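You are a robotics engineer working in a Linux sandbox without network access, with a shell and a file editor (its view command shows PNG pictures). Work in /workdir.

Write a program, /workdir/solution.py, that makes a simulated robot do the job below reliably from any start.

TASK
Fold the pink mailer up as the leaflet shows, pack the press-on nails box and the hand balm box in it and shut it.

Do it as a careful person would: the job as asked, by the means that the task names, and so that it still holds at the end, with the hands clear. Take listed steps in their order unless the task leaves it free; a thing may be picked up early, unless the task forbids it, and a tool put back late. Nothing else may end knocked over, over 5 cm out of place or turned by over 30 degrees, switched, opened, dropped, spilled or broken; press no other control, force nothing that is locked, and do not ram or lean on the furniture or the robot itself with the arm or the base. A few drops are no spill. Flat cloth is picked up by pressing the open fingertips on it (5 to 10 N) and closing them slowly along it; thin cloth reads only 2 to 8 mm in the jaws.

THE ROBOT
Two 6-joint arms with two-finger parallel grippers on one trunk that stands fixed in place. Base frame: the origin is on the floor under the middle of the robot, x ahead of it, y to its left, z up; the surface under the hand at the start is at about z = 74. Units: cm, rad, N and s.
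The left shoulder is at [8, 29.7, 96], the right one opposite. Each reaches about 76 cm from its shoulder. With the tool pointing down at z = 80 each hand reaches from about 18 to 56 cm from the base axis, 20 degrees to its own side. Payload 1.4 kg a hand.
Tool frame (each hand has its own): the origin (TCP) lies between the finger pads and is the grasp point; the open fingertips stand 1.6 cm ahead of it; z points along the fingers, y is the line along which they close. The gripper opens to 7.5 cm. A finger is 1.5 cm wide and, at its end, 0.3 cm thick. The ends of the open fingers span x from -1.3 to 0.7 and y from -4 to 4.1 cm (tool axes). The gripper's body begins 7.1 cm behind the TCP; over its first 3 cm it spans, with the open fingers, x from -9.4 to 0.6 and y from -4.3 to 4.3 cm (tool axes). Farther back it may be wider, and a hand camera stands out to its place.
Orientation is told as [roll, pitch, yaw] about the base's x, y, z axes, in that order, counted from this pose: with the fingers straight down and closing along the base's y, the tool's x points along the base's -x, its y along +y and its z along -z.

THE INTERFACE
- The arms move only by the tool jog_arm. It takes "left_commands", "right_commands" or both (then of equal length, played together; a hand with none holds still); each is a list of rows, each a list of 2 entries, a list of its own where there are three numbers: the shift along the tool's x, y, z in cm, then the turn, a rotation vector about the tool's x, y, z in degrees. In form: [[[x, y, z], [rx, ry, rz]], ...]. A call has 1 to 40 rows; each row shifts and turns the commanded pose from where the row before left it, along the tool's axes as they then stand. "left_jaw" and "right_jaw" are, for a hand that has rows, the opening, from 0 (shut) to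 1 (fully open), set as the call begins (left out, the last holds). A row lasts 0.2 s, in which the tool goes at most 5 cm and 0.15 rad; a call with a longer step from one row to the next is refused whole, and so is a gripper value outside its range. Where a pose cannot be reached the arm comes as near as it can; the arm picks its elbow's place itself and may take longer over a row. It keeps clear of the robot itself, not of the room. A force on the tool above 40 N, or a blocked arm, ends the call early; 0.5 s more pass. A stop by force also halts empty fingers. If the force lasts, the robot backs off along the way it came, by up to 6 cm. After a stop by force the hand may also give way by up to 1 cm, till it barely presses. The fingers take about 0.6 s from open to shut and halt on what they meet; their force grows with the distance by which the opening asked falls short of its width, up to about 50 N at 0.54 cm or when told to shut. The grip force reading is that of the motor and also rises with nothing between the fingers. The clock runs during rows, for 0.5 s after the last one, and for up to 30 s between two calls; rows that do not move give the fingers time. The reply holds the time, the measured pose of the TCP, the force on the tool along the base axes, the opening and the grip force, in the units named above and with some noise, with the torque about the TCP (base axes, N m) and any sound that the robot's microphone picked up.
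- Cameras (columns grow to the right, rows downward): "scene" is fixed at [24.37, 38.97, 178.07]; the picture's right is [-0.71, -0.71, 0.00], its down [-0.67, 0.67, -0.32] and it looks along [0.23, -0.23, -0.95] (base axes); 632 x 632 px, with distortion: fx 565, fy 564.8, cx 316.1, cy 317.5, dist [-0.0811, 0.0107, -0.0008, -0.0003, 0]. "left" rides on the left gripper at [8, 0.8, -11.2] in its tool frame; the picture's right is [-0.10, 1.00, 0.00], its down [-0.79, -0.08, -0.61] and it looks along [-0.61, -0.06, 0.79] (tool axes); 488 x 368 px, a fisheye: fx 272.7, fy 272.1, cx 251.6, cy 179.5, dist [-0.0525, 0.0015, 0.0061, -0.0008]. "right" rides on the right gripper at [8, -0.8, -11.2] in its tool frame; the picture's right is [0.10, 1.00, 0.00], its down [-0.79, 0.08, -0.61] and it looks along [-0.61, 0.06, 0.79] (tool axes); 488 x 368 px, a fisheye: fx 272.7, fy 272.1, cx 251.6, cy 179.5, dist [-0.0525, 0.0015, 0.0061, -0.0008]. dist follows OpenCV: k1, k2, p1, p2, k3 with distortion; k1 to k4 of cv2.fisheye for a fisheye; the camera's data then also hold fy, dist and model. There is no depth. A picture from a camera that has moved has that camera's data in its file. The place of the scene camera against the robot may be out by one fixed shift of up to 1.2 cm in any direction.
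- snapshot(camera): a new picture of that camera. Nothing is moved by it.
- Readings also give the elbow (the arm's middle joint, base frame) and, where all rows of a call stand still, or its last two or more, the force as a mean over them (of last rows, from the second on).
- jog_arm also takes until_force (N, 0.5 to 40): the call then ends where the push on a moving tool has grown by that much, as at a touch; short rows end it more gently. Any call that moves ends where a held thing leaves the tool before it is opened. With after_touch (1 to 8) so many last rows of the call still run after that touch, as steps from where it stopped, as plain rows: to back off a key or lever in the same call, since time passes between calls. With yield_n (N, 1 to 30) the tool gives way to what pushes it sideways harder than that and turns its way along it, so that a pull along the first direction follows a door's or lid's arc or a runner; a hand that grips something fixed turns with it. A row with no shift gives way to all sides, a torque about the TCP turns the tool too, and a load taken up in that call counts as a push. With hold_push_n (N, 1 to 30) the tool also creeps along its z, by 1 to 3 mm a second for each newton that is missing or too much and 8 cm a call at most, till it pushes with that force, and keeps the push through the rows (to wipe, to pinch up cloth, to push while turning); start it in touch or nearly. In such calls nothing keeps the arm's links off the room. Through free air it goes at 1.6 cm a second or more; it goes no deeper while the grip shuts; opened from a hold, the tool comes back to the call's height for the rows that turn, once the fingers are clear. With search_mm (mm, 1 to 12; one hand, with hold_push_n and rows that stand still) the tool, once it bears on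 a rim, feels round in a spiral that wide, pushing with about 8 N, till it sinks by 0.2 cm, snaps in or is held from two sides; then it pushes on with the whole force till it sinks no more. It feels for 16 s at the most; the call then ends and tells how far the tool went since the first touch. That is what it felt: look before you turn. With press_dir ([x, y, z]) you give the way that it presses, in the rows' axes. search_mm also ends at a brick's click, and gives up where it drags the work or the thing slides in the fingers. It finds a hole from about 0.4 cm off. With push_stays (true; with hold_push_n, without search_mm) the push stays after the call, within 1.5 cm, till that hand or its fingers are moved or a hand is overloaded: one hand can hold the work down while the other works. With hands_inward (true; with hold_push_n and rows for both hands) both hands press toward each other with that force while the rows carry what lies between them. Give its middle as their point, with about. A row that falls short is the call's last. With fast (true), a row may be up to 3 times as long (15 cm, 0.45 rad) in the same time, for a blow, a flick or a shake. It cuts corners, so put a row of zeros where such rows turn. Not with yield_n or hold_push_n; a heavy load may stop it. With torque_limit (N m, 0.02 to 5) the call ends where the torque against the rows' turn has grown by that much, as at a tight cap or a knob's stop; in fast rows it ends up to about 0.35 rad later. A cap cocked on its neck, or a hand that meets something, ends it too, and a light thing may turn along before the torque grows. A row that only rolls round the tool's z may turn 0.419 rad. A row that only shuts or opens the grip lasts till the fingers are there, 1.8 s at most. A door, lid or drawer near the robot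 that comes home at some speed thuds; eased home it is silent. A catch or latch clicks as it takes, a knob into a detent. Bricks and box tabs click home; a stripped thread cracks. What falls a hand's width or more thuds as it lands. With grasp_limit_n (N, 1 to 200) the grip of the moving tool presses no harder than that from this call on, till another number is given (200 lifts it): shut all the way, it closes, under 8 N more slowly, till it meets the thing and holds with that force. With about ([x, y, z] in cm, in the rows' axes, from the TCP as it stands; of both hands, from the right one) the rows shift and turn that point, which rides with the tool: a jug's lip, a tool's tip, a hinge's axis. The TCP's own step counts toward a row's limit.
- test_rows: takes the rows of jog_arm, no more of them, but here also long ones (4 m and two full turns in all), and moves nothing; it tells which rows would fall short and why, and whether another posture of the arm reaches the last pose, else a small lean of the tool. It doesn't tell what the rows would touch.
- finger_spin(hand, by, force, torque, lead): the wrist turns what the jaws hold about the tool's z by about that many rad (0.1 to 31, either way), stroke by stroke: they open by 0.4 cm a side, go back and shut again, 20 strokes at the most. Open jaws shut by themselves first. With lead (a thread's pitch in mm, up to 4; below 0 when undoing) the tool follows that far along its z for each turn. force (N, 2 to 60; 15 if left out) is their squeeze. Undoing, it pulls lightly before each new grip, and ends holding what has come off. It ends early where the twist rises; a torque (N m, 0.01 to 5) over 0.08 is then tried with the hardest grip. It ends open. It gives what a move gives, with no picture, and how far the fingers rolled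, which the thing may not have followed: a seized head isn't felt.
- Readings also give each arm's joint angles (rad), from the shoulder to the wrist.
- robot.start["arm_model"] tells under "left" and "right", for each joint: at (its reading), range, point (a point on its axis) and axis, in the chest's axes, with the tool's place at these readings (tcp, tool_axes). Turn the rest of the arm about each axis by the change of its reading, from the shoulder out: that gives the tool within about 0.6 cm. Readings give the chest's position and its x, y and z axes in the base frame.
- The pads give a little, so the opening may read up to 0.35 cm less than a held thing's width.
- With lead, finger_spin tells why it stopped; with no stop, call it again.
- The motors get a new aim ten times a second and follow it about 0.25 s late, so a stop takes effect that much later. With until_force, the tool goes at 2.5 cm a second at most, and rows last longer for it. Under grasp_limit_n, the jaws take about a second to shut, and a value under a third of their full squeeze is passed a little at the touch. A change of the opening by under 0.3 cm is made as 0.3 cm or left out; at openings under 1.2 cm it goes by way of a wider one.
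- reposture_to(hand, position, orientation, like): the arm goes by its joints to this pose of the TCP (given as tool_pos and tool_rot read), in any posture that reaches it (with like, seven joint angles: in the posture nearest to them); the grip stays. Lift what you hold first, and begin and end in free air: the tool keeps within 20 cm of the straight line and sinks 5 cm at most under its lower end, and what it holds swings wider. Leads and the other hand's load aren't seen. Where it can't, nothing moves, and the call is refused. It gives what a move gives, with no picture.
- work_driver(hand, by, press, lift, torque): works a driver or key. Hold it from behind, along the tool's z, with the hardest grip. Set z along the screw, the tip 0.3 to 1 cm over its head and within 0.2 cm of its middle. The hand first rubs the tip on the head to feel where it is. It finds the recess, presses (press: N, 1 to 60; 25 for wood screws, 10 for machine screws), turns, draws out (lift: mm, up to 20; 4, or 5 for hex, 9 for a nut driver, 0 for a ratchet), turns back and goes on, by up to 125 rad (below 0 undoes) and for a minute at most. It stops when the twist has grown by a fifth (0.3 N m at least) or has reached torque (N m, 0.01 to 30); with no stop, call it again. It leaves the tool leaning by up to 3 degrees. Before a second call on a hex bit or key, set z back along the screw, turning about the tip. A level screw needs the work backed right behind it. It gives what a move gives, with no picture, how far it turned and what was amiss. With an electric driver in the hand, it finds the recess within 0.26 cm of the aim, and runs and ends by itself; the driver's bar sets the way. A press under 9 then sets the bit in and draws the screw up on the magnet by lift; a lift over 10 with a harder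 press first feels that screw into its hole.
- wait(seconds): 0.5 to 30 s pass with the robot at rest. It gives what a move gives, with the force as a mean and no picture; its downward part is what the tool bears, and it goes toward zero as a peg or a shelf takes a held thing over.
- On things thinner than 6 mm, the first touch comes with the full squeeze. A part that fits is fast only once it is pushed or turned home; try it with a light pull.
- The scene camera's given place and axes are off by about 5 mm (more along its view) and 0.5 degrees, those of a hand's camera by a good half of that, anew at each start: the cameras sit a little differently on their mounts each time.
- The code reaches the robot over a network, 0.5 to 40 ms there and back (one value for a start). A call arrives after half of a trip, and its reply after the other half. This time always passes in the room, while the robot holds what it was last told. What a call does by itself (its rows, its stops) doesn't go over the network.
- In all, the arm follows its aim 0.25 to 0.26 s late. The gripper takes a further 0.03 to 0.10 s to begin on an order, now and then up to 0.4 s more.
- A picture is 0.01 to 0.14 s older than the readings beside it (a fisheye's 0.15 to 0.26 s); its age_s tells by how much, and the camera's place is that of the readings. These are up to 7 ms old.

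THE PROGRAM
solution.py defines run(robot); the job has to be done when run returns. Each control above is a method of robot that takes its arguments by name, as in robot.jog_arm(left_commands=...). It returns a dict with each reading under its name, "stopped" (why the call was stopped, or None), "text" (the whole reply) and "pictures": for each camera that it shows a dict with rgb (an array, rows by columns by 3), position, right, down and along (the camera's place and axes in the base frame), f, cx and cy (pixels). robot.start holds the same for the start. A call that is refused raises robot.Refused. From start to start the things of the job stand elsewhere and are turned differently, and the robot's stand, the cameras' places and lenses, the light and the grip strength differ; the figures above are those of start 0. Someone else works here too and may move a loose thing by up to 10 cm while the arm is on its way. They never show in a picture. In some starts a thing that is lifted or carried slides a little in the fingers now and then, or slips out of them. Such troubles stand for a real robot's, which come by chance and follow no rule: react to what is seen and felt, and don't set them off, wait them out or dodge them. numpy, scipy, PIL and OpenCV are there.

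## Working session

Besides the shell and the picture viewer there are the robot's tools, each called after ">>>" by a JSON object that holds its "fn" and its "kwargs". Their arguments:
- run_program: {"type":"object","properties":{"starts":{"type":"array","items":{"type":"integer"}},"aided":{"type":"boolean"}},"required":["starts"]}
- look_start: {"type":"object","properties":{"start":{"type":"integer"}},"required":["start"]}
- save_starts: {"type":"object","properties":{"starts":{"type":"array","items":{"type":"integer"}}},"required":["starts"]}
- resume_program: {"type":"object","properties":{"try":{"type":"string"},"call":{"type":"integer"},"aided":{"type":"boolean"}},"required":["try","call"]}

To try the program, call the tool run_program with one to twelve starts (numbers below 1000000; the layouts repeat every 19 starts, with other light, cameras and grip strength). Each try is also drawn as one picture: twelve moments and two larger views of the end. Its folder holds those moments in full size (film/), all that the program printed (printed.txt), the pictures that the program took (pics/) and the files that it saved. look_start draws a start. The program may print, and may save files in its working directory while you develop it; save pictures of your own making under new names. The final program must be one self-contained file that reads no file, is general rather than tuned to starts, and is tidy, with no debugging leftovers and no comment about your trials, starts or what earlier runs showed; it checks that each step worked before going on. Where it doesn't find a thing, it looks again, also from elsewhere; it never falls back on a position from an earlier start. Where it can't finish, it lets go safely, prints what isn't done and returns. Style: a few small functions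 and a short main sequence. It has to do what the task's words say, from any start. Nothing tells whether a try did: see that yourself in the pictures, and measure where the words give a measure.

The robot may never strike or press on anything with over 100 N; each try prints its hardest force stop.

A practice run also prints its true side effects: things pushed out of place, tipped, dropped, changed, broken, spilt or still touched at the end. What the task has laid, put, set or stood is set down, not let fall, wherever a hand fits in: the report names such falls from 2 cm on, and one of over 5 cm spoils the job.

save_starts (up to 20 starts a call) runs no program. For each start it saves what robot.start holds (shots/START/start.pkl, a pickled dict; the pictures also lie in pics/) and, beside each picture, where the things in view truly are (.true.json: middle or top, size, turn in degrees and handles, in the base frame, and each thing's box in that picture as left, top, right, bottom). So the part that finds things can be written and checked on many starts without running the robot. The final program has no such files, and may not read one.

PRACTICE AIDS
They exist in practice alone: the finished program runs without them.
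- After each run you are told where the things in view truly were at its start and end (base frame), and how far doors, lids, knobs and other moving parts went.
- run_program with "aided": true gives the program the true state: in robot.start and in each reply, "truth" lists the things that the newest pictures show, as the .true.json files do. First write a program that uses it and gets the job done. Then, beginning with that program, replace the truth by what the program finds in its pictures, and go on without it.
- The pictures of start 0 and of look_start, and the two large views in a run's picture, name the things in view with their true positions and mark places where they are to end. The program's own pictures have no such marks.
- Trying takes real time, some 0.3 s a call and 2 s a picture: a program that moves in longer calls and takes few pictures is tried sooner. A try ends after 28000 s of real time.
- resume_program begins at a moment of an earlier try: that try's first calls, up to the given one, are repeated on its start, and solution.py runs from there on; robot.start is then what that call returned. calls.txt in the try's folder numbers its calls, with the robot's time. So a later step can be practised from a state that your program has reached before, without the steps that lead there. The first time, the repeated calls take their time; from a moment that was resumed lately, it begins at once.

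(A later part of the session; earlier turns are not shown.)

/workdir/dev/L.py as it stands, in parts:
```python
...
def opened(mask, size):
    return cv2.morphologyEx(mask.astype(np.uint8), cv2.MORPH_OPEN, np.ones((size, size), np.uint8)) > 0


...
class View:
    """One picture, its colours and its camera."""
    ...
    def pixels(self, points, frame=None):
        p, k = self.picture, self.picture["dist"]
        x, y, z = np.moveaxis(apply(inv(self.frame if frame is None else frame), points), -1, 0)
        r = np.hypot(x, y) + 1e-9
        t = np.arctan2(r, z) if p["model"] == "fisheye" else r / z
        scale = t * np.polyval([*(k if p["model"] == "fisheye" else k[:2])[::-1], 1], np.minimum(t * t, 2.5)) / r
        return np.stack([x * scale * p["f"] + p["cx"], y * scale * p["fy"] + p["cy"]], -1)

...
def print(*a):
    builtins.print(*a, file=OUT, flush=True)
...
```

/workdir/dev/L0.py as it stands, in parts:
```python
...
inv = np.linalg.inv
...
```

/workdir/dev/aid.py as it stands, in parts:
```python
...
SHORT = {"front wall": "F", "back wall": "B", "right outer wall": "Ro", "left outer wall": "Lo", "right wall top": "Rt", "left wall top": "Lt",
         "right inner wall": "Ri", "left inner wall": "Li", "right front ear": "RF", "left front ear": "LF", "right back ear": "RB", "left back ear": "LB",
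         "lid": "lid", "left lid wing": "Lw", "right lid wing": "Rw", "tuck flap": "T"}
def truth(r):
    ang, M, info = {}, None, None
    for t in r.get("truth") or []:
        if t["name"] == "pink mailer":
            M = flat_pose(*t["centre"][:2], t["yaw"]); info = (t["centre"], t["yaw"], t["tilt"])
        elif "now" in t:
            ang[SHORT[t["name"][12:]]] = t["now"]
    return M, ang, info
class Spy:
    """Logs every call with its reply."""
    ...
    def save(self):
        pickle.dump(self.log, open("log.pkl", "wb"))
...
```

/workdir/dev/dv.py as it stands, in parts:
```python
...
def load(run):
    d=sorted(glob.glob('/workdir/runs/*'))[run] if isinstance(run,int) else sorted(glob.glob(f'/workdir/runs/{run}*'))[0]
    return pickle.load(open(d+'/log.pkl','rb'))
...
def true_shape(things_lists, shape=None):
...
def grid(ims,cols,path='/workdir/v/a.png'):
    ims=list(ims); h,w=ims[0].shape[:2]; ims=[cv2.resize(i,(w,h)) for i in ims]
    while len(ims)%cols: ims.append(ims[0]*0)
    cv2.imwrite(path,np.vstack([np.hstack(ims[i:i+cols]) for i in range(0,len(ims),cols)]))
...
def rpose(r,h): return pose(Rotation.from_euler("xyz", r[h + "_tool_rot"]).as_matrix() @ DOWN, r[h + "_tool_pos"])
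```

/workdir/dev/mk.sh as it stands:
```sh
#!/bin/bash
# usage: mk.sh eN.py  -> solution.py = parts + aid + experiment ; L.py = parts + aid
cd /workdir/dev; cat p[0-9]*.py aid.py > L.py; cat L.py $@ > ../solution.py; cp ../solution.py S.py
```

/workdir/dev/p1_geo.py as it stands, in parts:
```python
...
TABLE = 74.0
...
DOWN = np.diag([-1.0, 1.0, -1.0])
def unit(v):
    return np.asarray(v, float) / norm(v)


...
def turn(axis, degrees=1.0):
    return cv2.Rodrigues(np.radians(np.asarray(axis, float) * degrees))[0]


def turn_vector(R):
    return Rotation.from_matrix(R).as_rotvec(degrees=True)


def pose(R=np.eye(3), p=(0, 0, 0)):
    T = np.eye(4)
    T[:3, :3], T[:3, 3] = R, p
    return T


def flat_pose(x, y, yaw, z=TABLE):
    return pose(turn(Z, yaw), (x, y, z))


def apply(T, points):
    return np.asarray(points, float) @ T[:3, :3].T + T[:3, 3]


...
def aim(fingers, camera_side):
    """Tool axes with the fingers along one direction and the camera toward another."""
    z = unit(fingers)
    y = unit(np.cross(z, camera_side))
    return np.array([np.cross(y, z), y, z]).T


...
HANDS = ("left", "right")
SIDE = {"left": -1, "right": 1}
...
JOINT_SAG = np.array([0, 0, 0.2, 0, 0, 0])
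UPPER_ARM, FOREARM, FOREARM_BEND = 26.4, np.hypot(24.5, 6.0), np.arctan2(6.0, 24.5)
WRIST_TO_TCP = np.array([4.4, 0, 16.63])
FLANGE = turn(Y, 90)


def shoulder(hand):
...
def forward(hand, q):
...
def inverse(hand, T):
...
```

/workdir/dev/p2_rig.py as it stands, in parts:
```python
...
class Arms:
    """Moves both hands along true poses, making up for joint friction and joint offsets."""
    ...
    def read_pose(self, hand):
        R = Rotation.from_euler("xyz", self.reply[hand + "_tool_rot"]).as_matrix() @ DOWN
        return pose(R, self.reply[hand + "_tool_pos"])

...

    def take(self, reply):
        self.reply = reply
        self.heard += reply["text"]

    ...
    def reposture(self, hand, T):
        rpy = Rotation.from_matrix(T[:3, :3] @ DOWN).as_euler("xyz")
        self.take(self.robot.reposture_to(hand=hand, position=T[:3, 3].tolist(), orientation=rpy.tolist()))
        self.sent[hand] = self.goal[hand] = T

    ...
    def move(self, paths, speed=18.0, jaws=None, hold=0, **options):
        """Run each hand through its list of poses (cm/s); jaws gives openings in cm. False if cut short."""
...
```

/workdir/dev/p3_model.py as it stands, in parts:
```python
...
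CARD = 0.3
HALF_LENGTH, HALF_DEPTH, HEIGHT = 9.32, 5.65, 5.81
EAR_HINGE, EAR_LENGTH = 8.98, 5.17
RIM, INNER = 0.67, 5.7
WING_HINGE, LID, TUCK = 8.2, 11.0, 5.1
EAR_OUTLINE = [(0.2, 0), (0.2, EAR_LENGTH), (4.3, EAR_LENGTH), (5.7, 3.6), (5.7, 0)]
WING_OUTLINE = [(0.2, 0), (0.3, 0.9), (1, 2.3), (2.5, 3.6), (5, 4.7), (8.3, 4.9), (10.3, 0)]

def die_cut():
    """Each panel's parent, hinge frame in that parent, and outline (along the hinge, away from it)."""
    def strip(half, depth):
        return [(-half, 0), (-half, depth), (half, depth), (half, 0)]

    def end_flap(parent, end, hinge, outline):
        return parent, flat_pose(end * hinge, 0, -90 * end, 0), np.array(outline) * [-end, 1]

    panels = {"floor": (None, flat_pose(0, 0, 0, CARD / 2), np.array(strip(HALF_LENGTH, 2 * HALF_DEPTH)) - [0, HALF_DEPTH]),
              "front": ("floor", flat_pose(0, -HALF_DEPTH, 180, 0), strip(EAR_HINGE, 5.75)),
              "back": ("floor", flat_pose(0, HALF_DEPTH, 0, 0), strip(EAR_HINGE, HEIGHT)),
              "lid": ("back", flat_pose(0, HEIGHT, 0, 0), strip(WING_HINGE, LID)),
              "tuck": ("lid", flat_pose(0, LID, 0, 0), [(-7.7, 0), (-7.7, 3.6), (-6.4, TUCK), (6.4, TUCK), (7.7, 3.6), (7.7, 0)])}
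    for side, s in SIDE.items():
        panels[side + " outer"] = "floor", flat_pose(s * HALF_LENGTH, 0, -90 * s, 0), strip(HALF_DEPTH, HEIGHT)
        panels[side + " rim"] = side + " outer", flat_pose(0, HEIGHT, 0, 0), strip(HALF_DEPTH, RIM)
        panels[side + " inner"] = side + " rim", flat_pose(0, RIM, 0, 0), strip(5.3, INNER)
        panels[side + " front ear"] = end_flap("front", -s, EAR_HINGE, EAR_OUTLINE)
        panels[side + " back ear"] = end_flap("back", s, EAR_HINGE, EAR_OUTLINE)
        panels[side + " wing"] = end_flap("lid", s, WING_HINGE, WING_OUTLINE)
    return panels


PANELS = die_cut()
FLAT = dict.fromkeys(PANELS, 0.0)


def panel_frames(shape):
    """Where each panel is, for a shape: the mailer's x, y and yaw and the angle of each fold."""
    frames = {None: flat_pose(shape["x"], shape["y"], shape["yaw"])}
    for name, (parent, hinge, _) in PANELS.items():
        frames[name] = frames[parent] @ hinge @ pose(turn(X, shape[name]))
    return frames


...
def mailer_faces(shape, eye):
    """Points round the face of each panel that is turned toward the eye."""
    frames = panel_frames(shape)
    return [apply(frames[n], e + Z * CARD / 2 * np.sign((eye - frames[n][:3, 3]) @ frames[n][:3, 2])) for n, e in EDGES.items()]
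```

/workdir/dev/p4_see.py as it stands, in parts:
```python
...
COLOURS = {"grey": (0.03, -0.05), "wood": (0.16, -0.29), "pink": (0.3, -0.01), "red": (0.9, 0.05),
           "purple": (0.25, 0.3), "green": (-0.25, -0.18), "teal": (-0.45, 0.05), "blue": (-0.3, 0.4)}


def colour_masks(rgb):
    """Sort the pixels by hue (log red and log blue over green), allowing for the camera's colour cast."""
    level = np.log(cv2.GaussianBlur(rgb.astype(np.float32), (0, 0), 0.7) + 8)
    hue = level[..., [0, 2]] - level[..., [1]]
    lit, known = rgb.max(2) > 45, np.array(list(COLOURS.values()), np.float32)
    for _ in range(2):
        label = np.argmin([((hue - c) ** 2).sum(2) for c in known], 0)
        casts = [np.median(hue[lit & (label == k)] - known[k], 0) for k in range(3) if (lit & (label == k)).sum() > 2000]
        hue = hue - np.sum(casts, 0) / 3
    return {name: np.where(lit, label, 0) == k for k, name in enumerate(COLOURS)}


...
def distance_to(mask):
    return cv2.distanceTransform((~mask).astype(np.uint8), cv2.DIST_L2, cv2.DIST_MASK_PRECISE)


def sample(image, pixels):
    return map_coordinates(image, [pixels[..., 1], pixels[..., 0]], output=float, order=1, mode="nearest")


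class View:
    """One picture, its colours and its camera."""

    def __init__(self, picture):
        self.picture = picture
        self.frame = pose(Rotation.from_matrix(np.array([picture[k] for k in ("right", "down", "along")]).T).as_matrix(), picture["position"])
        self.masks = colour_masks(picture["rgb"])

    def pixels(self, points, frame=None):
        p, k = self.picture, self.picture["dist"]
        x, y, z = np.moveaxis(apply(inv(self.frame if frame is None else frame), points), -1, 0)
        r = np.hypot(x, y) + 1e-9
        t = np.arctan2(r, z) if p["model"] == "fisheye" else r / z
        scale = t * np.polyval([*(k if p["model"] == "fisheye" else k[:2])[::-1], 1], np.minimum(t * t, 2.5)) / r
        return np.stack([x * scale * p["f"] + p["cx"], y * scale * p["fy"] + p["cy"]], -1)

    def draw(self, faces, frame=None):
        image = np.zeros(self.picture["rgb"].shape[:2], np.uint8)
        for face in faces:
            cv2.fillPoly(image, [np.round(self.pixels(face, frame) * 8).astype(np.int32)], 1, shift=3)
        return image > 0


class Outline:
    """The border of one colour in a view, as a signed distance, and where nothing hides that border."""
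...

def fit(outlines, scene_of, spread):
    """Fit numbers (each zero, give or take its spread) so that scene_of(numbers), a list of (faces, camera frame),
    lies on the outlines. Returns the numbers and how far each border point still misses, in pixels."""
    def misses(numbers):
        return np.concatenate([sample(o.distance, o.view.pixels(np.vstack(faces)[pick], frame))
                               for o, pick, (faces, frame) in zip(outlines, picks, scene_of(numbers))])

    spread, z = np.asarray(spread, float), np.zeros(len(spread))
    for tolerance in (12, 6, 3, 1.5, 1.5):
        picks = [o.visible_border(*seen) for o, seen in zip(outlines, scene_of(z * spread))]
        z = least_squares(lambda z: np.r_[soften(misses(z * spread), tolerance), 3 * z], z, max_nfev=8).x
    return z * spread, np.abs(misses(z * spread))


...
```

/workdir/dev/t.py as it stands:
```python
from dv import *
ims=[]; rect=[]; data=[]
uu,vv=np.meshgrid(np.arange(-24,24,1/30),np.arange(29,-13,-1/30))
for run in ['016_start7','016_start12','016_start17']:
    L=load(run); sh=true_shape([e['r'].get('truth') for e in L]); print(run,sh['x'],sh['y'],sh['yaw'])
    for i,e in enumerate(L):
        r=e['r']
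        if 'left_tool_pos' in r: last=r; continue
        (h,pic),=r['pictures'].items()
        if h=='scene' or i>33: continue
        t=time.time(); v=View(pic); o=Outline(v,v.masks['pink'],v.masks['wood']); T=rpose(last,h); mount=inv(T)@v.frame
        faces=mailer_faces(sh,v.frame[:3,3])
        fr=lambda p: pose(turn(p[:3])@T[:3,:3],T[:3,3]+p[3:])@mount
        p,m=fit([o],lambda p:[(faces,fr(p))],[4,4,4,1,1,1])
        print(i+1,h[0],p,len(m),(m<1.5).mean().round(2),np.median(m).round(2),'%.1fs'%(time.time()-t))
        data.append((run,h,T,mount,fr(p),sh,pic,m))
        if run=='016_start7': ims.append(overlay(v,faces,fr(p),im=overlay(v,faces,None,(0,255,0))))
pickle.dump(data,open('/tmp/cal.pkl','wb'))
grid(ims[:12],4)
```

View /workdir/v/a.png

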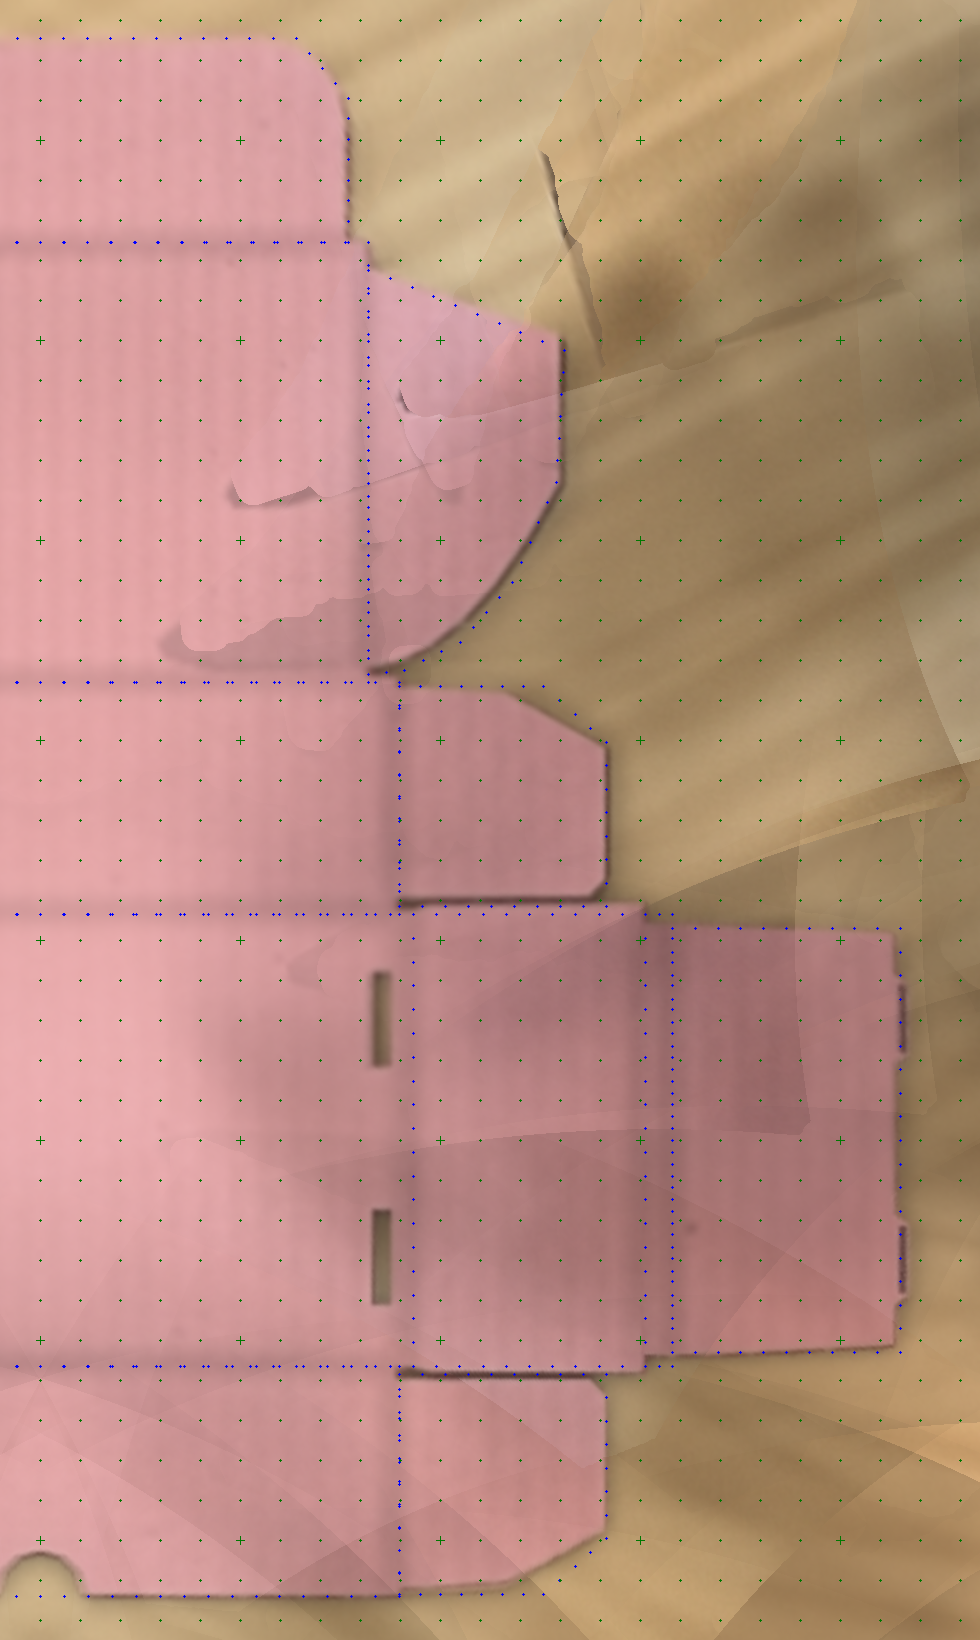

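```bash
cd /workdir/dev && python3 - <<'EOF'
s=open('p3_model.py').read()
s=s.replace("[(0.2, 0), (0.2, EAR_LENGTH), (4.3, EAR_LENGTH), (5.7, 3.6), (5.7, 0)]","[(0.35, 0), (0.35, 4.77), (0.75, EAR_LENGTH), (4.18, EAR_LENGTH), (5.47, 2.62), (5.62, 0)]")
s=s.replace("[(0.2, 0), (0.3, 0.9), (1, 2.3), (2.5, 3.6), (5, 4.7), (8.3, 4.9), (10.3, 0)]","[(0.26, 0), (0.7, 1.3), (1.5, 2.4), (2.55, 3.3), (5, 4.8), (8.65, 4.8), (10.34, 0)]")
s=s.replace("RIM, INNER = 0.67, 5.7","RIM, INNER = 0.67, 5.6")
s=s.replace('''    def strip(half, depth):
        return [(-half, 0), (-half, depth), (half, depth), (half, 0)]
''','''    def mirrored(*half):
        return np.vstack([half, np.array(half)[::-1] * [-1, 1]])

    def strip(half, depth):
        return mirrored((half, 0), (half, depth))
''')
s=s.replace("np.array(strip(HALF_LENGTH, 2 * HALF_DEPTH))","strip(HALF_LENGTH, 2 * HALF_DEPTH)")
s=s.replace("[(-7.7, 0), (-7.7, 3.6), (-6.4, TUCK), (6.4, TUCK), (7.7, 3.6), (7.7, 0)]","mirrored((7.7, 0), (7.7, 3.2), (7.1, 4.5), (5.8, TUCK))")
s=s.replace("strip(HALF_DEPTH, HEIGHT)","strip(5.82, HEIGHT)").replace("strip(HALF_DEPTH, RIM)","strip(5.38, RIM)").replace("strip(5.3, INNER)","mirrored((5.38, 0), (5.15, INNER))")
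open('p3_model.py','w').write(s)
EOF
./mk.sh e5.py; python3 t.py | awk 'NR%6==0'; python3 t3.py | grep " j "
cat > t4.py <<'EOF'
from dv import *
def tips(view,T):
    out=[]
    for s in (-1,1):
        x,y=view.pixels(apply(T,[0.6,s*3.9,1.6])).astype(int)
        g=cv2.resize(cv2.GaussianBlur(view.picture['rgb'][y-25:y+35,x-35:x+35,0],(0,0),0.8),None,fx=4,fy=4,interpolation=cv2.INTER_CUBIC)
        lo,hi=np.percentile(g,[5,60])
        dark=opened(g<lo+0.4*(hi-lo),9)
        n,lab,st,_=cv2.connectedComponentsWithStats(dark.astype(np.uint8))
        r,c=np.nonzero(lab==1+st[1:,4].argmax())
        out.append([x-35+(c[r<r.min()+8].mean()-1.5)/4,y-25+(r.min()-1.5)/4])
    return np.array(out)
def shift(view,T):
    px=tips(view,T); P=np.array([[0.6,-3.9,1.6],[0.6,3.9,1.6]])
    r=least_squares(lambda d:(view.pixels(apply(T,P-d))-px).ravel(),np.zeros(3))
    return np.r_[r.x,norm(r.fun)]
data=pickle.load(open('/tmp/cal.pkl','rb'))
for run in sorted({d[0] for d in data}):
  for h in HANDS:
    D=[d for d in data if d[0]==run and d[1]==h]
    S=np.array([shift(View(d[6]),d[2]) for d in D]); R=D[0][3][:3,:3]
    print(run,h,np.median(S[:,:3]@R,0),(S[:,:3]@R).std(0),np.median(S[:,3]).round(2))
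for h in HANDS:
    S=[]
    for s in range(19):
        st=pickle.load(open(f'/workdir/shots/{s}/start.pkl','rb')); v=View(st['pictures'][h]); T=rpose(st,h)
        S.append(shift(v,T)[:3]@(inv(T)@v.frame)[:3,:3])
        if s<3: print((inv(T)@v.frame)[:3,3])
    print(h,np.median(S,0),np.std(S,0))
EOF
python3 t4.py
```

```text
10 l [ 0.39 -0.33 -0.26  0.28  0.26  0.11] 195 0.93 0.31 0.1s
19 l [-0.14 -0.37 -0.65 -0.17 -0.18  0.35] 147 0.92 0.36 0.1s
28 l [ 0.41  0.07  0.13 -0.07  0.15  0.31] 208 0.9 0.45 0.1s
5 r [-0.97  1.58 -2.06  0.53 -0.54  0.38] 243 0.91 0.46 0.1s
14 r [-0.6   2.68 -1.36  0.46 -0.53  0.44] 199 0.9 0.44 0.1s
23 r [-0.58  2.51 -0.71  0.38 -0.76 -0.32] 196 0.88 0.45 0.1s
32 r [-0.91  1.49 -1.8   0.35 -0.33  0.39] 235 0.93 0.42 0.1s
10 l [-0.63 -1.61 -0.17  0.03  0.03  0.03] 183 0.93 0.35 0.1s
19 l [-0.01 -2.1  -0.24  0.27 -0.29  0.62] 170 0.91 0.41 0.1s
28 l [-0.46 -1.16 -0.3  -0.15 -0.24  0.18] 229 0.91 0.46 0.1s
start12 l j rms deg 0.20 cm 0.115 [ 0.37 -1.15  1.69 -2.53  0.48 -1.74] [-0.2   0.02  0.1  -0.24  0.28 -0.03] 
start12 r j rms deg 0.15 cm 0.108 [-0.71 -0.15 -0.    1.6  -0.62  1.34] [-0.15 -0.35 -0.3   0.13  0.65  0.31] 
start17 l j rms deg 0.24 cm 0.098 [-0.08 -0.44  0.85 -1.88 -0.68 -0.3 ] [-0.03 -0.03  0.03 -0.17 -0.1  -0.37] 
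start17 r j rms deg 0.25 cm 0.146 [ 0.35 -1.49  2.63 -4.51  0.37  4.95] [-0.14  0.22  0.3  -0.28 -0.13 -0.32] 
start7 l j rms deg 0.23 cm 0.090 [ 0.21 -0.15 -0.   -0.4  -0.13 -0.01] [ 0.21  0.43  0.3   0.13  0.18 -0.18] 
start7 r j rms deg 0.26 cm 0.091 [ 0.71 -0.72  1.5  -3.    0.85 -2.31] [-0.12 -0.01 -0.12  0.3  -0.11 -0.14] 
016_start12 left [-0.13  0.23  0.35] [0.01 0.02 0.02] 0.09
016_start12 right [0.05 0.48 0.04] [0.02 0.02 0.02] 0.11
016_start17 left [-0.1  -0.35  0.11] [0.02 0.03 0.03] 0.31
016_start17 right [-0.26 -0.02  0.5 ] [0.02 0.02 0.02] 0.14
016_start7 left [ 0.21 -0.02  0.1 ] [0.03 0.02 0.07] 0.82
016_start7 right [ 0.19 -0.07  0.31] [0.02 0.02 0.02] 0.09
[  7.98   0.73 -11.09]
[  8.     0.73 -11.09]
[  7.98   0.75 -11.12]
left [ 0.05 -0.02  0.32] [0.15 0.18 0.25]
[  7.98  -0.86 -11.09]
[  8.05  -0.88 -11.07]
[  8.    -0.86 -11.12]
right [0.19 0.19 0.29] [0.23 0.41 1.1 ]
```

```bash
cd /workdir/dev
cat > t5.py <<'EOF'
from dv import *
K=4
xx,yy=np.meshgrid(np.arange(85,5,-1/K),np.arange(60,-40,-1/K),indexing='ij')
ims=[]
for s in range(19):
    st=pickle.load(open(f'/workdir/shots/{s}/start.pkl','rb')); v=View(st['pictures']['scene'])
    px=v.pixels(np.stack([xx,yy,xx*0+74],-1)).astype(np.float32)
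    im=cv2.remap(v.picture['rgb'],px[...,0],px[...,1],1)[:,:,::-1].copy()
    for f in mailer_faces(dict(FLAT,x=35,y=14,yaw=-90),np.array([0,0,200.])):
        cv2.polylines(im,[np.c_[(60-f[:,1])*K,(85-f[:,0])*K].astype(np.int32)],True,(255,0,0),1)
    cv2.putText(im,f"{s} cam {v.frame[:3,3].round().astype(int)}",(2,14),0,0.5,(0,255,255),1)
    ims.append(im)
grid(ims,5)
EOF
python3 t5.py
```

```text
(no output)
```

View /workdir/v/a.png

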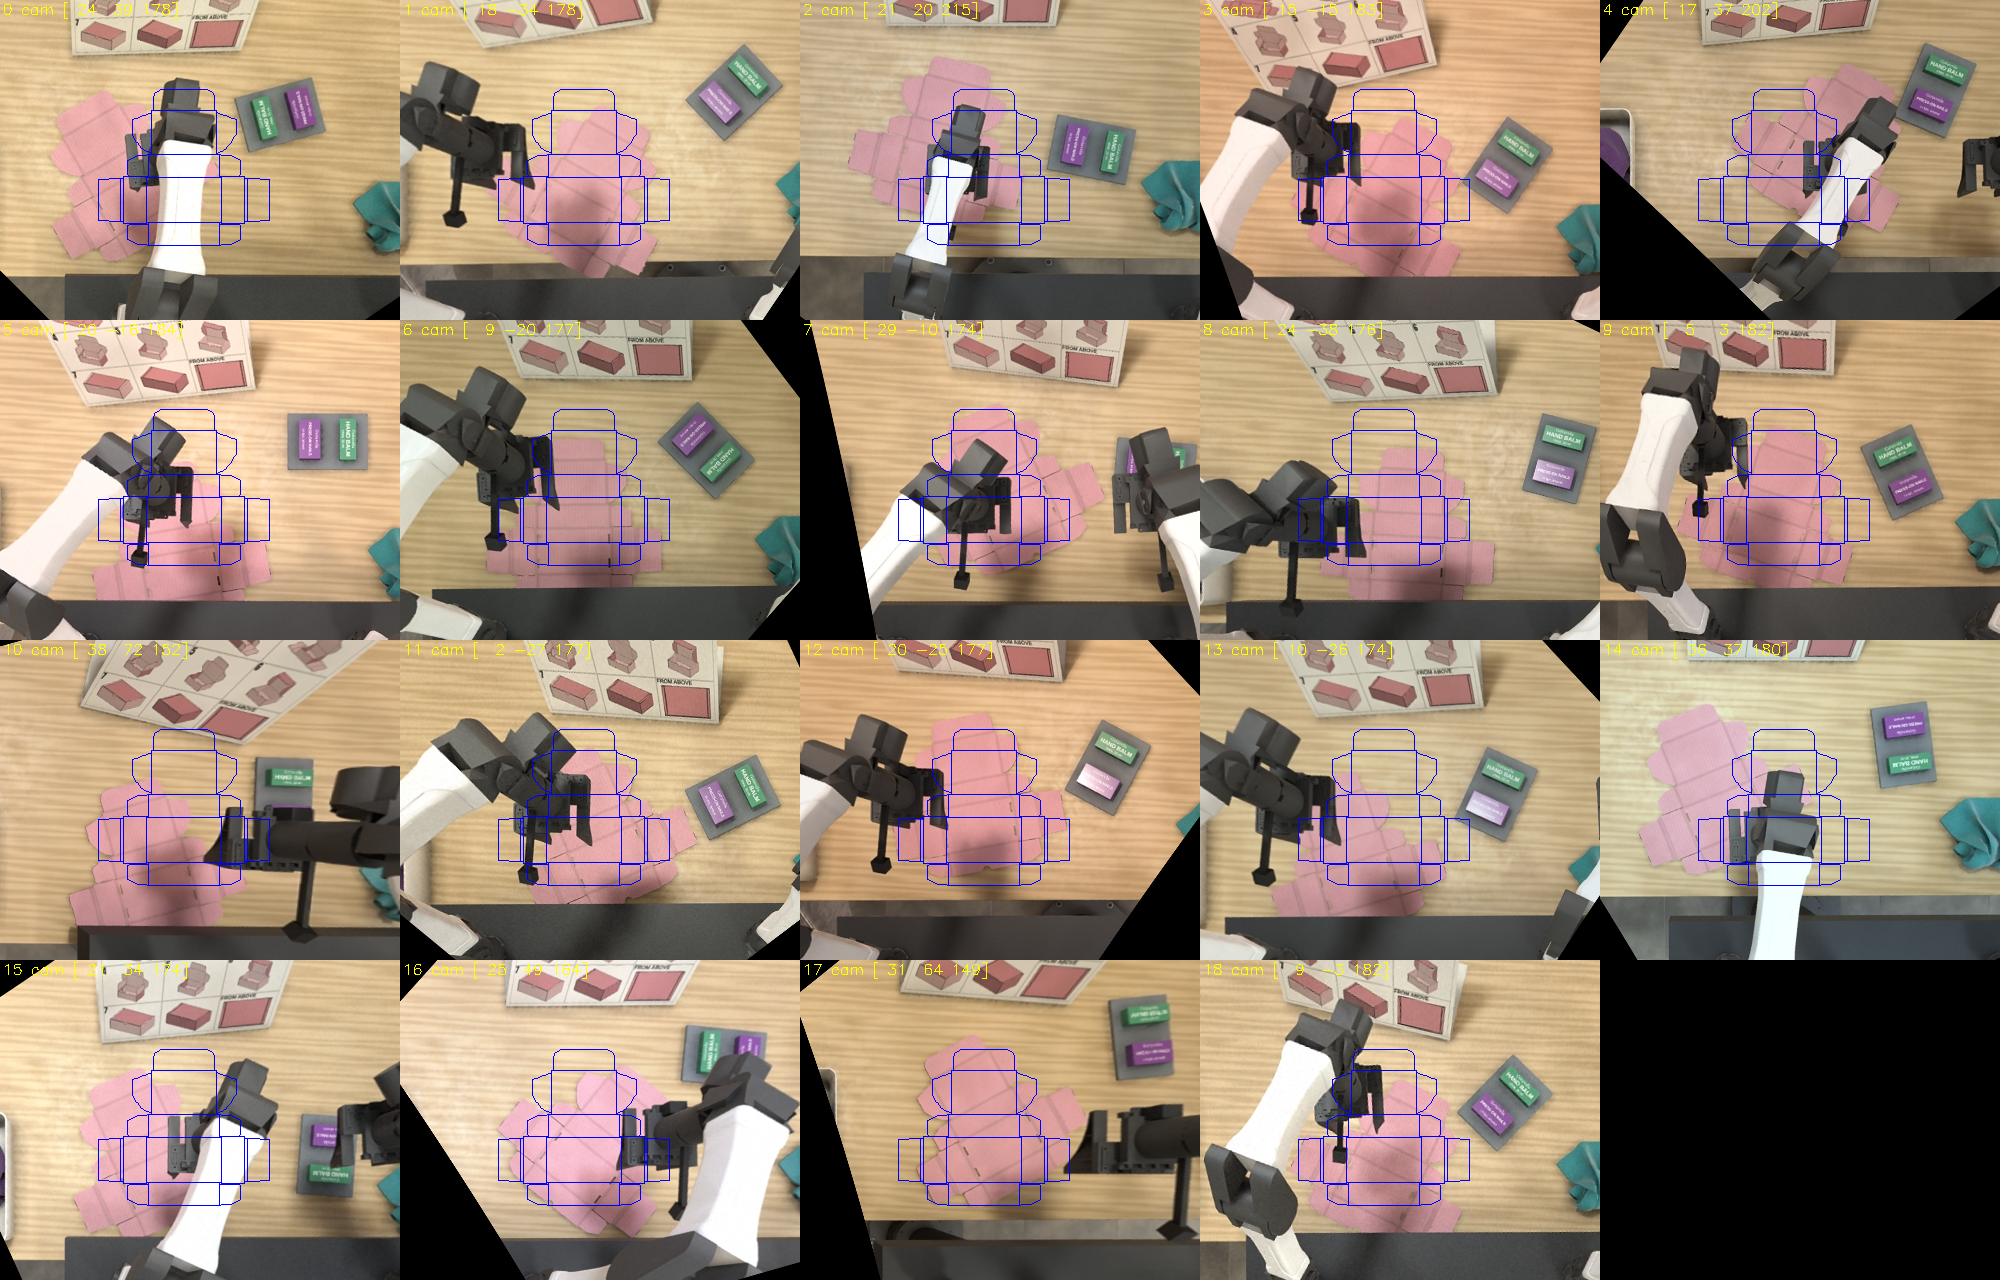

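```bash
cd /workdir/dev
cat >> p1_geo.py <<'EOF'


def pushing(hand, T, force):
    """The pose to aim at so that the soft arm, held up at T, pushes there with this force (N)."""
    q = inverse(hand, T)
    levers = [(apply(forward(hand, q + dq), TIP) - apply(forward(hand, q - dq), TIP)) / np.radians(200) for dq in np.eye(6)]
    return forward(hand, q + np.degrees(np.dot(levers, force) / JOINT_STIFFNESS))
EOF
python3 - <<'EOF'
s=open('p1_geo.py').read()
s=s.replace("UPPER_ARM, FOREARM,","JOINT_STIFFNESS = np.array([80, 80, 80, 10, 10, 10])\nUPPER_ARM, FOREARM,",1)
s=s.replace("FLANGE = turn(Y, 90)","FLANGE = turn(Y, 90)\nTIP = 1.6 * Z\nOPEN = 7.5")
open('p1_geo.py','w').write(s)
EOF
cat > p5_eyes.py <<'EOF'


def nudged(T, numbers):
    """T turned about its own origin by three numbers and shifted by three more."""
    return pose(turn(numbers[:3]) @ T[:3, :3], T[:3, 3] + numbers[3:6])


def fingertip_shift(view, tool):
    """How far a hand's camera sits from its given place (tool axes), judged by the open fingertips."""
    tips, seen = np.array([[0.6, -3.98, 1.6], [0.6, 3.98, 1.6]]), []
    for x, y in view.pixels(apply(tool, tips)).astype(int):
        patch = cv2.GaussianBlur(view.picture["rgb"][y - 25:y + 35, x - 35:x + 35, 0], (0, 0), 0.8)
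        patch = cv2.resize(patch, None, fx=4, fy=4, interpolation=cv2.INTER_CUBIC)
        rows, columns = np.nonzero(largest(opened(patch <= np.percentile(patch, [5, 60]) @ [0.6, 0.4], 9)))
        seen.append([x - 35 + (columns[rows < rows.min() + 8].mean() - 1.5) / 4, y - 25 + (rows.min() - 1.5) / 4])
    return least_squares(lambda shift: (view.pixels(apply(tool, tips - shift)) - seen).ravel(), np.zeros(3)).x


class Eyes:
    """The three cameras, with what has been learnt about their true places."""

    def __init__(self, robot, arms):
        self.robot, self.arms = robot, arms
        self.mount = {h: inv(arms.read_pose(h)) @ camera_frame(robot.start["pictures"][h]) for h in HANDS}
        self.shift = {h: np.zeros(3) for h in HANDS}
        self.scene_error = np.zeros(6)

    def raw(self, camera):
        return View(self.robot.snapshot(camera=camera)["pictures"][camera])

    def look(self, camera):
        view = self.raw(camera)
        if camera == "scene":
            view.frame = nudged(view.frame, self.scene_error)
        else:
            q = inverse(camera, view.frame @ inv(self.mount[camera])) + self.arms.offset[camera]
            view.frame = forward(camera, q) @ pose(p=self.shift[camera]) @ self.mount[camera]
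        return view

    def sightings(self, hand, views, shape):
        """For each usable view of the flat blank: the joint readings and the hand's true pose."""
        tools = [view.frame @ inv(self.mount[hand]) for view in views]
        self.shift[hand] = np.clip(np.median(list(map(fingertip_shift, views, tools)), 0), -0.7, 0.7)
        mount, found = pose(p=self.shift[hand]) @ self.mount[hand], []
        for view, tool in zip(views, tools):
            faces = mailer_faces(shape, view.frame[:3, 3])
            error, misses = fit([card_outline(view)], lambda e: [(faces, nudged(tool, e) @ mount)], [4, 4, 4, 1.5, 1.5, 1])
            if (misses < 1.5).sum() > max(80, 0.7 * len(misses)):
                found.append((inverse(hand, tool), nudged(tool, error)))
        return found

    def calibrate(self, views, shape):
        """Learn the joint offsets and the scene camera's error from the flat blank. False if it was not seen well."""
        seen = {hand: self.sightings(hand, views[hand], shape) for hand in views}
        if any(len(seen[hand]) < len(views[hand]) for hand in views):
            return False

        def errors(numbers):
            moved = mailer_frame(changed(shape, PLACE, numbers[:3])) @ inv(mailer_frame(shape))
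            parts = [numbers[:3]]
            for hand, offset in zip(seen, numbers[3:].reshape(-1, 6)):
                parts.append(offset / [0.7, 1.2, 1.5, 3, 1.5, 4])
                for q, tool in seen[hand]:
                    miss = inv(forward(hand, q + offset)) @ moved @ tool
                    parts += [turn_vector(miss[:3, :3]) / 0.3, miss[:3, 3] / 0.1]
            return np.concatenate(parts)

        numbers = least_squares(errors, np.zeros(3 + 6 * len(seen))).x
        self.arms.set_offsets(dict(zip(seen, numbers[3:].reshape(-1, 6))))
        shape.update(changed(shape, PLACE, numbers[:3]))
        view = self.raw("scene")
        faces = mailer_faces(shape, view.frame[:3, 3])
        self.scene_error = fit([card_outline(view)], lambda e: [(faces, nudged(view.frame, e))], [0.5] * 3 + [0.8] * 3)[0]
        return True
EOF
python3 - <<'EOF'
s=open('p4_see.py').read()
s=s.replace('''        self.frame = pose(Rotation.from_matrix(np.array([picture[k] for k in ("right", "down", "along")]).T).as_matrix(), picture["position"])
''','''        self.frame = camera_frame(picture)
''')
s=s.replace('''class View:''','''def largest(mask):
    _, labels, stats, _ = cv2.connectedComponentsWithStats(mask.astype(np.uint8))
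    return labels == 1 + np.argmax(np.r_[stats[1:, cv2.CC_STAT_AREA], 0])


def camera_frame(picture):
    axes = np.array([picture[k] for k in ("right", "down", "along")]).T
    return pose(Rotation.from_matrix(axes).as_matrix(), picture["position"])


class View:''')
s=s.replace('''def fit(outlines''','''def card_outline(view):
    return Outline(view, view.masks["pink"], view.masks["wood"])


def fit(outlines''')
s=s.replace('''    def draw(self''','''    def from_above(self, image, z=TABLE):
        """The image laid out over the cells of GRID, as if all that it shows were at height z."""
        pixels = self.pixels(GRID + z * Z).astype(np.float32)
        return cv2.remap(image.astype(np.float32), pixels, None, cv2.INTER_LINEAR)

    def draw(self''')
s=s.replace('''def colour_masks''','''CELL = 0.4
GRID = np.stack(np.meshgrid(np.arange(-10, 100, CELL), np.arange(-70, 80, CELL), 0), -1)[:, :, 0]


def cells(points):
    return (np.asarray(points)[..., :2] - GRID[0, 0, :2]) / CELL


def best_match(evidence, outlines_at, yaws):
    """Slide and turn a figure over a map of evidence. Returns the share of it that is borne out, its x, y and yaw."""
    found = []
    for yaw in yaws:
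        outlines = [outline[:, :2] / CELL for outline in outlines_at(yaw)]
        low, high = np.vstack(outlines).min(0), np.vstack(outlines).max(0)
        figure = np.zeros((high - low + 2).astype(int)[::-1], np.float32)
        for outline in outlines:
            cv2.fillPoly(figure, [np.round(outline - low).astype(np.int32)], 1)
        _, score, _, corner = cv2.minMaxLoc(cv2.matchTemplate(evidence, figure / figure.sum(), cv2.TM_CCORR))
        found.append((score, *((corner - low) * CELL + GRID[0, 0, :2]), yaw))
    return max(found)


def colour_masks''').replace('"blue": (-0.3, 0.4)}\n\n\nCELL','"blue": (-0.3, 0.4)}\nCELL')
open('p4_see.py','w').write(s)
s=open('p3_model.py').read()
s=s.replace('''def panel_frames(shape):
    """Where each panel is, for a shape: the mailer's x, y and yaw and the angle of each fold."""
    frames = {None: flat_pose(shape["x"], shape["y"], shape["yaw"])}''','''def mailer_frame(shape):
    return flat_pose(*(shape[k] for k in PLACE))


def changed(shape, keys, amounts):
    return {**shape, **{k: shape[k] + a for k, a in zip(keys, amounts)}}


def panel_frames(shape):
    """Where each panel is, for a shape: the mailer's x, y and yaw and the angle of each fold."""
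    frames = {None: mailer_frame(shape)}''').replace("FLAT = dict.fromkeys(PANELS, 0.0)",'FLAT = dict.fromkeys(PANELS, 0.0)\nPLACE = ("x", "y", "yaw")')
open('p3_model.py','w').write(s)
s=open('p2_rig.py').read()
s=s.replace('''    def take(self''','''    def set_offsets(self, offsets):
        for hand, offset in offsets.items():
            self.goal[hand] = forward(hand, inverse(hand, self.goal[hand]) + offset - self.offset[hand])
            self.offset[hand] = offset

    def take(self''')
open('p2_rig.py','w').write(s)
EOF
cat > p6_job.py <<'EOF'


# ---------------------------------------------------------------- the job

class Job:
    """The arms, the cameras and what is known about the mailer."""

    def __init__(self, robot):
        self.arms = Arms(robot)
        self.eyes = Eyes(robot, self.arms)
        self.shape = dict(FLAT)

    def tip(self, axes, point, side=0.0):
        """The hand's pose with a fingertip (side: its place along the tool's y) at a point, all in the mailer's axes."""
        return mailer_frame(self.shape) @ pose(axes, point - axes @ (TIP + side * Y))

    def push(self, hand, T, force):
        return pushing(hand, T, turn(Z, self.shape["yaw"]) @ force)

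    def go(self, hand, path, jaw=None, **options):
        return self.arms.move({hand: path}, jaws={} if jaw is None else {hand: jaw}, **options)

    def track(self, cameras, folds=()):
        """Fit the mailer's place and some folds to new pictures. Returns the share of its border that fits."""
        outlines, keys = [card_outline(self.eyes.look(c)) for c in cameras], PLACE + tuple(folds)

        def scene_of(numbers):
            shape = changed(self.shape, keys, numbers)
            return [(mailer_faces(shape, o.view.frame[:3, 3]), o.view.frame) for o in outlines]

        numbers, misses = fit(outlines, scene_of, [1, 1, 4] + [20] * len(folds))
        self.shape = changed(self.shape, keys, numbers)
        return (misses < 3).sum() / max(len(misses), 60)


def clear_view(job):
    for hand, s in SIDE.items():
        job.arms.reposture(hand, pose(turn(Z, -45 * s) @ DOWN, (22, -50 * s, 100)))


def find_blank(job, view):
    def outlines_at(yaw):
        return mailer_faces(dict(FLAT, x=0, y=0, yaw=yaw), 200 * Z)

    evidence = view.from_above(view.masks["pink"] * 1.0 - view.masks["wood"])
    score, *place = best_match(evidence, outlines_at, range(-270, 90, 4))
    shape = dict(FLAT, **dict(zip(PLACE, place)))
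    numbers, _ = fit([card_outline(view)], lambda n: [(mailer_faces(changed(shape, PLACE, n), 200 * Z), view.frame)], [1, 1, 4])
    job.shape = changed(shape, PLACE, numbers)
    return score > 0.45


def work_spot(job, view):
    """The place for the blank that suits the arms best and leaves room round it."""
    def footprint(x, y, yaw):
        return cells(apply(flat_pose(x, y, yaw), points))

    blank = distance_to(view.draw(mailer_faces(job.shape, 200 * Z))) < 6
    taken = opened(view.from_above(~view.masks["wood"] & ~blank) > 0.5, 4) & (GRID[..., 0] > 25)
    room = distance_to(taken) * CELL
    points = np.vstack(mailer_faces(dict(FLAT, x=0, y=0, yaw=0), 200 * Z) + [[(-31, 0, 0), (-31, 8, 0), (25, -2, 0), (25, 2, 0), (19, 9, 0), (19, 13, 0)]])
    spots = [(x, y, yaw) for x in range(32, 37) for y in range(4, 30) for yaw in range(-94, -73, 4)]
    return min(spots, key=lambda s: norm((np.array(s) - (35, 10, -86)) * (3, 1, 0.5)) + 30 * max(0, 2.2 - sample(room, footprint(*s)).min()))


def calibrate(job, hands):
    """Look at the flat blank from the kinds of pose in which the hands will work."""
    middle = flat_pose(np.clip(job.shape["x"], 32, 38), job.shape["y"], -90)
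    views = {hand: [] for hand in hands}
    for lean, camera, point in (((-0.5, 0.1), (1, -0.4), (9, -3, 10)), ((-0.6, 0.1), (0, -1), (12, 5, 9)), ((-0.1, 0.35), (0, -1), (11, 1, 10))):
        flips = {hand: np.array([SIDE[hand], 1, 1]) for hand in hands}
        paths = {hand: [middle @ pose(aim(f * (*lean, -1), f * (*camera, 0)), f * point)] for hand, f in flips.items()}
        job.arms.move(paths, speed=24, jaws=dict.fromkeys(hands, OPEN), hold=1)
        for hand in hands:
            views[hand].append(job.eyes.raw(hand))
    return job.eyes.calibrate(views, job.shape)


def drag_blank(job, spot):
    """Slide the blank to a spot under two pressed fingertips."""
    axes = turn(Z, -(job.shape["yaw"] + spot[2]) / 2) @ DOWN
    start, above = (job.tip(axes, [0, 4, w]) for w in (CARD, 4))
    shift = flat_pose(*spot) @ inv(mailer_frame(job.shape))
    way = unit((shift @ start - start)[:3, 3])
    job.go("left", [above], jaw=OPEN)
    job.go("left", [start, pushing("left", start, -4 * Z), pushing("left", start, 2 * way - 4 * Z), pushing("left", shift @ start, 2 * way - 4 * Z), shift @ start, shift @ above], speed=7)
EOF
cat >> aid.py <<'EOF'
def begin(robot, run=None, n=0):
    spy = Spy(robot)
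    if run:
        old = pickle.load(open(f"/workdir/runs/{run}/log.pkl", "rb"))
        spy.start = pickle.load(open(f"/workdir/runs/{run}/start.pkl", "rb"))
    pickle.dump(spy.start, open("start.pkl", "wb"))
    job = Job(spy); spy.arms = job.arms
    spy.extra = lambda: ({k: v for k, v in vars(job).items() if k not in ("arms", "eyes")}, {k: v for k, v in vars(job.eyes).items() if k not in ("arms", "robot")})
    if run:
        spy.log = [dict(e, r={k: v for k, v in e["r"].items() if k != "pictures"}) for e in old[:n]]
        job.arms.reply = [e["r"] for e in old[:n] if "left_tool_pos" in e["r"]][-1]
        vars(job.arms).update(copy.deepcopy(old[n - 1]["arms"]))
        vars(job).update(old[n - 1]["extra"][0]); vars(job.eyes).update(old[n - 1]["extra"][1])
    return job
def mark(job, tag):
    """A point to resume from."""
    spy = job.arms.robot
    spy.log[-1]["extra"] = copy.deepcopy(spy.extra()); spy.log[-1]["arms"] = copy.deepcopy({k: v for k, v in vars(job.arms).items() if k not in ("robot", "reply", "heard")})
    A = {}; I = None
    for e in spy.log[::-1]:
        if e["name"] != "snapshot":
            if A: break
            continue
        _, ang, info = truth(e["r"]); A = {**ang, **A}; I = I or info
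    print("@@", len(spy.log), f"t={job.arms.reply['time_s']}", tag, "| est", " ".join(f"{k}={v:.1f}" for k, v in job.shape.items() if abs(v) > 0.01), "| true", I, " ".join(f"{k}={A[k]:.0f}" for k in SHORT.values() if k in A and abs(A[k]) > 0.6))
EOF
cat > e6.py <<'EOF'

def run(robot):
    job = begin(robot); g = job.arms
    try:
        clear_view(job)
        view = job.eyes.look("scene")
        print(find_blank(job, view)); mark(job, "found")
        spot = work_spot(job, view); print("spot", spot)
        print(calibrate(job, ["left"])); mark(job, "cal"); print(g.offset, job.eyes.shift, job.eyes.scene_error)
        for _ in range(3):
            drag_blank(job, spot)
            job.shape.update(zip(PLACE, spot))
            print(job.track(("scene", "left"))); mark(job, "drag")
            if norm((np.array([job.shape[k] for k in PLACE]) - spot) * (1, 1, 0.3)) < 1: break
        job.go("left", [pose(p=6 * Z) @ g.goal["left"]])
        print(calibrate(job, HANDS)); mark(job, "cal"); print(g.offset, job.eyes.shift, job.eyes.scene_error)
    finally:
        g.robot.save()
EOF
./mk.sh e6.py; cat > t6.py <<'EOF'
from dv import *
class J: pass
for s in range(19):
    st=pickle.load(open(f'/workdir/shots/{s}/start.pkl','rb')); t=time.time(); v=View(st['pictures']['scene']); j=J(); t1=time.time()
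    ok=find_blank(j,v); t2=time.time(); sp=work_spot(j,v)
    sh=true_shape([json.load(open(f'/workdir/shots/{s}/pics/000_scene.true.json'))['things']])
    print(s,ok,np.array([j.shape[k]-sh[k] for k in PLACE]),sp,np.diff([t,t1,t2,time.time()]))
EOF
python3 t6.py
```

```text
0 True [ 0.75  0.22 -0.26] (35, 10, -86) [0.11 0.27 0.07]
1 True [-0.59 -0.12  1.  ] (34, 11, -82) [0.08 0.27 0.07]
2 True [ 0.87 -1.41 -0.36] (35, 10, -86) [0.08 0.25 0.06]
3 True [-0.56 -0.49  0.03] (35, 10, -86) [0.08 0.26 0.06]
4 True [ 0.74 -0.62  0.25] (36, 10, -90) [0.08 0.26 0.07]
5 True [-0.87  1.81 -0.62] (35, 10, -86) [0.08 0.26 0.07]
6 True [1.08 0.01 0.65] (32, 9, -86) [0.08 0.27 0.07]
7 True [-0.7  -0.06 -0.28] (35, 10, -86) [0.07 0.25 0.07]
8 True [-0.77 -0.46 -0.05] (35, 10, -86) [0.08 0.23 0.06]
9 True [ 0.41 -0.03  0.29] (32, 11, -90) [0.07 0.26 0.07]
10 True [-0.81 -0.35 -0.29] (32, 29, -94) [0.08 0.25 0.07]
11 True [1.01 0.15 0.21] (35, 10, -86) [0.08 0.24 0.07]
12 True [-0.13 -0.77  0.19] (35, 14, -86) [0.07 0.24 0.06]
13 True [-1.18  1.17  0.32] (33, 17, -90) [0.07 0.25 0.07]
14 True [ 0.97 -0.91  0.35] (35, 10, -86) [0.08 0.25 0.07]
15 True [ 0.02 -0.42  0.01] (35, 10, -86) [0.08 0.26 0.07]
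16 True [ 0.06 -0.21  0.32] (36, 23, -78) [0.08 0.27 0.07]
17 True [0.19 0.14 0.15] (35, 18, -78) [0.08 0.27 0.07]
18 True [-0.02 -0.39  0.25] (35, 10, -86) [0.08 0.26 0.07]
```

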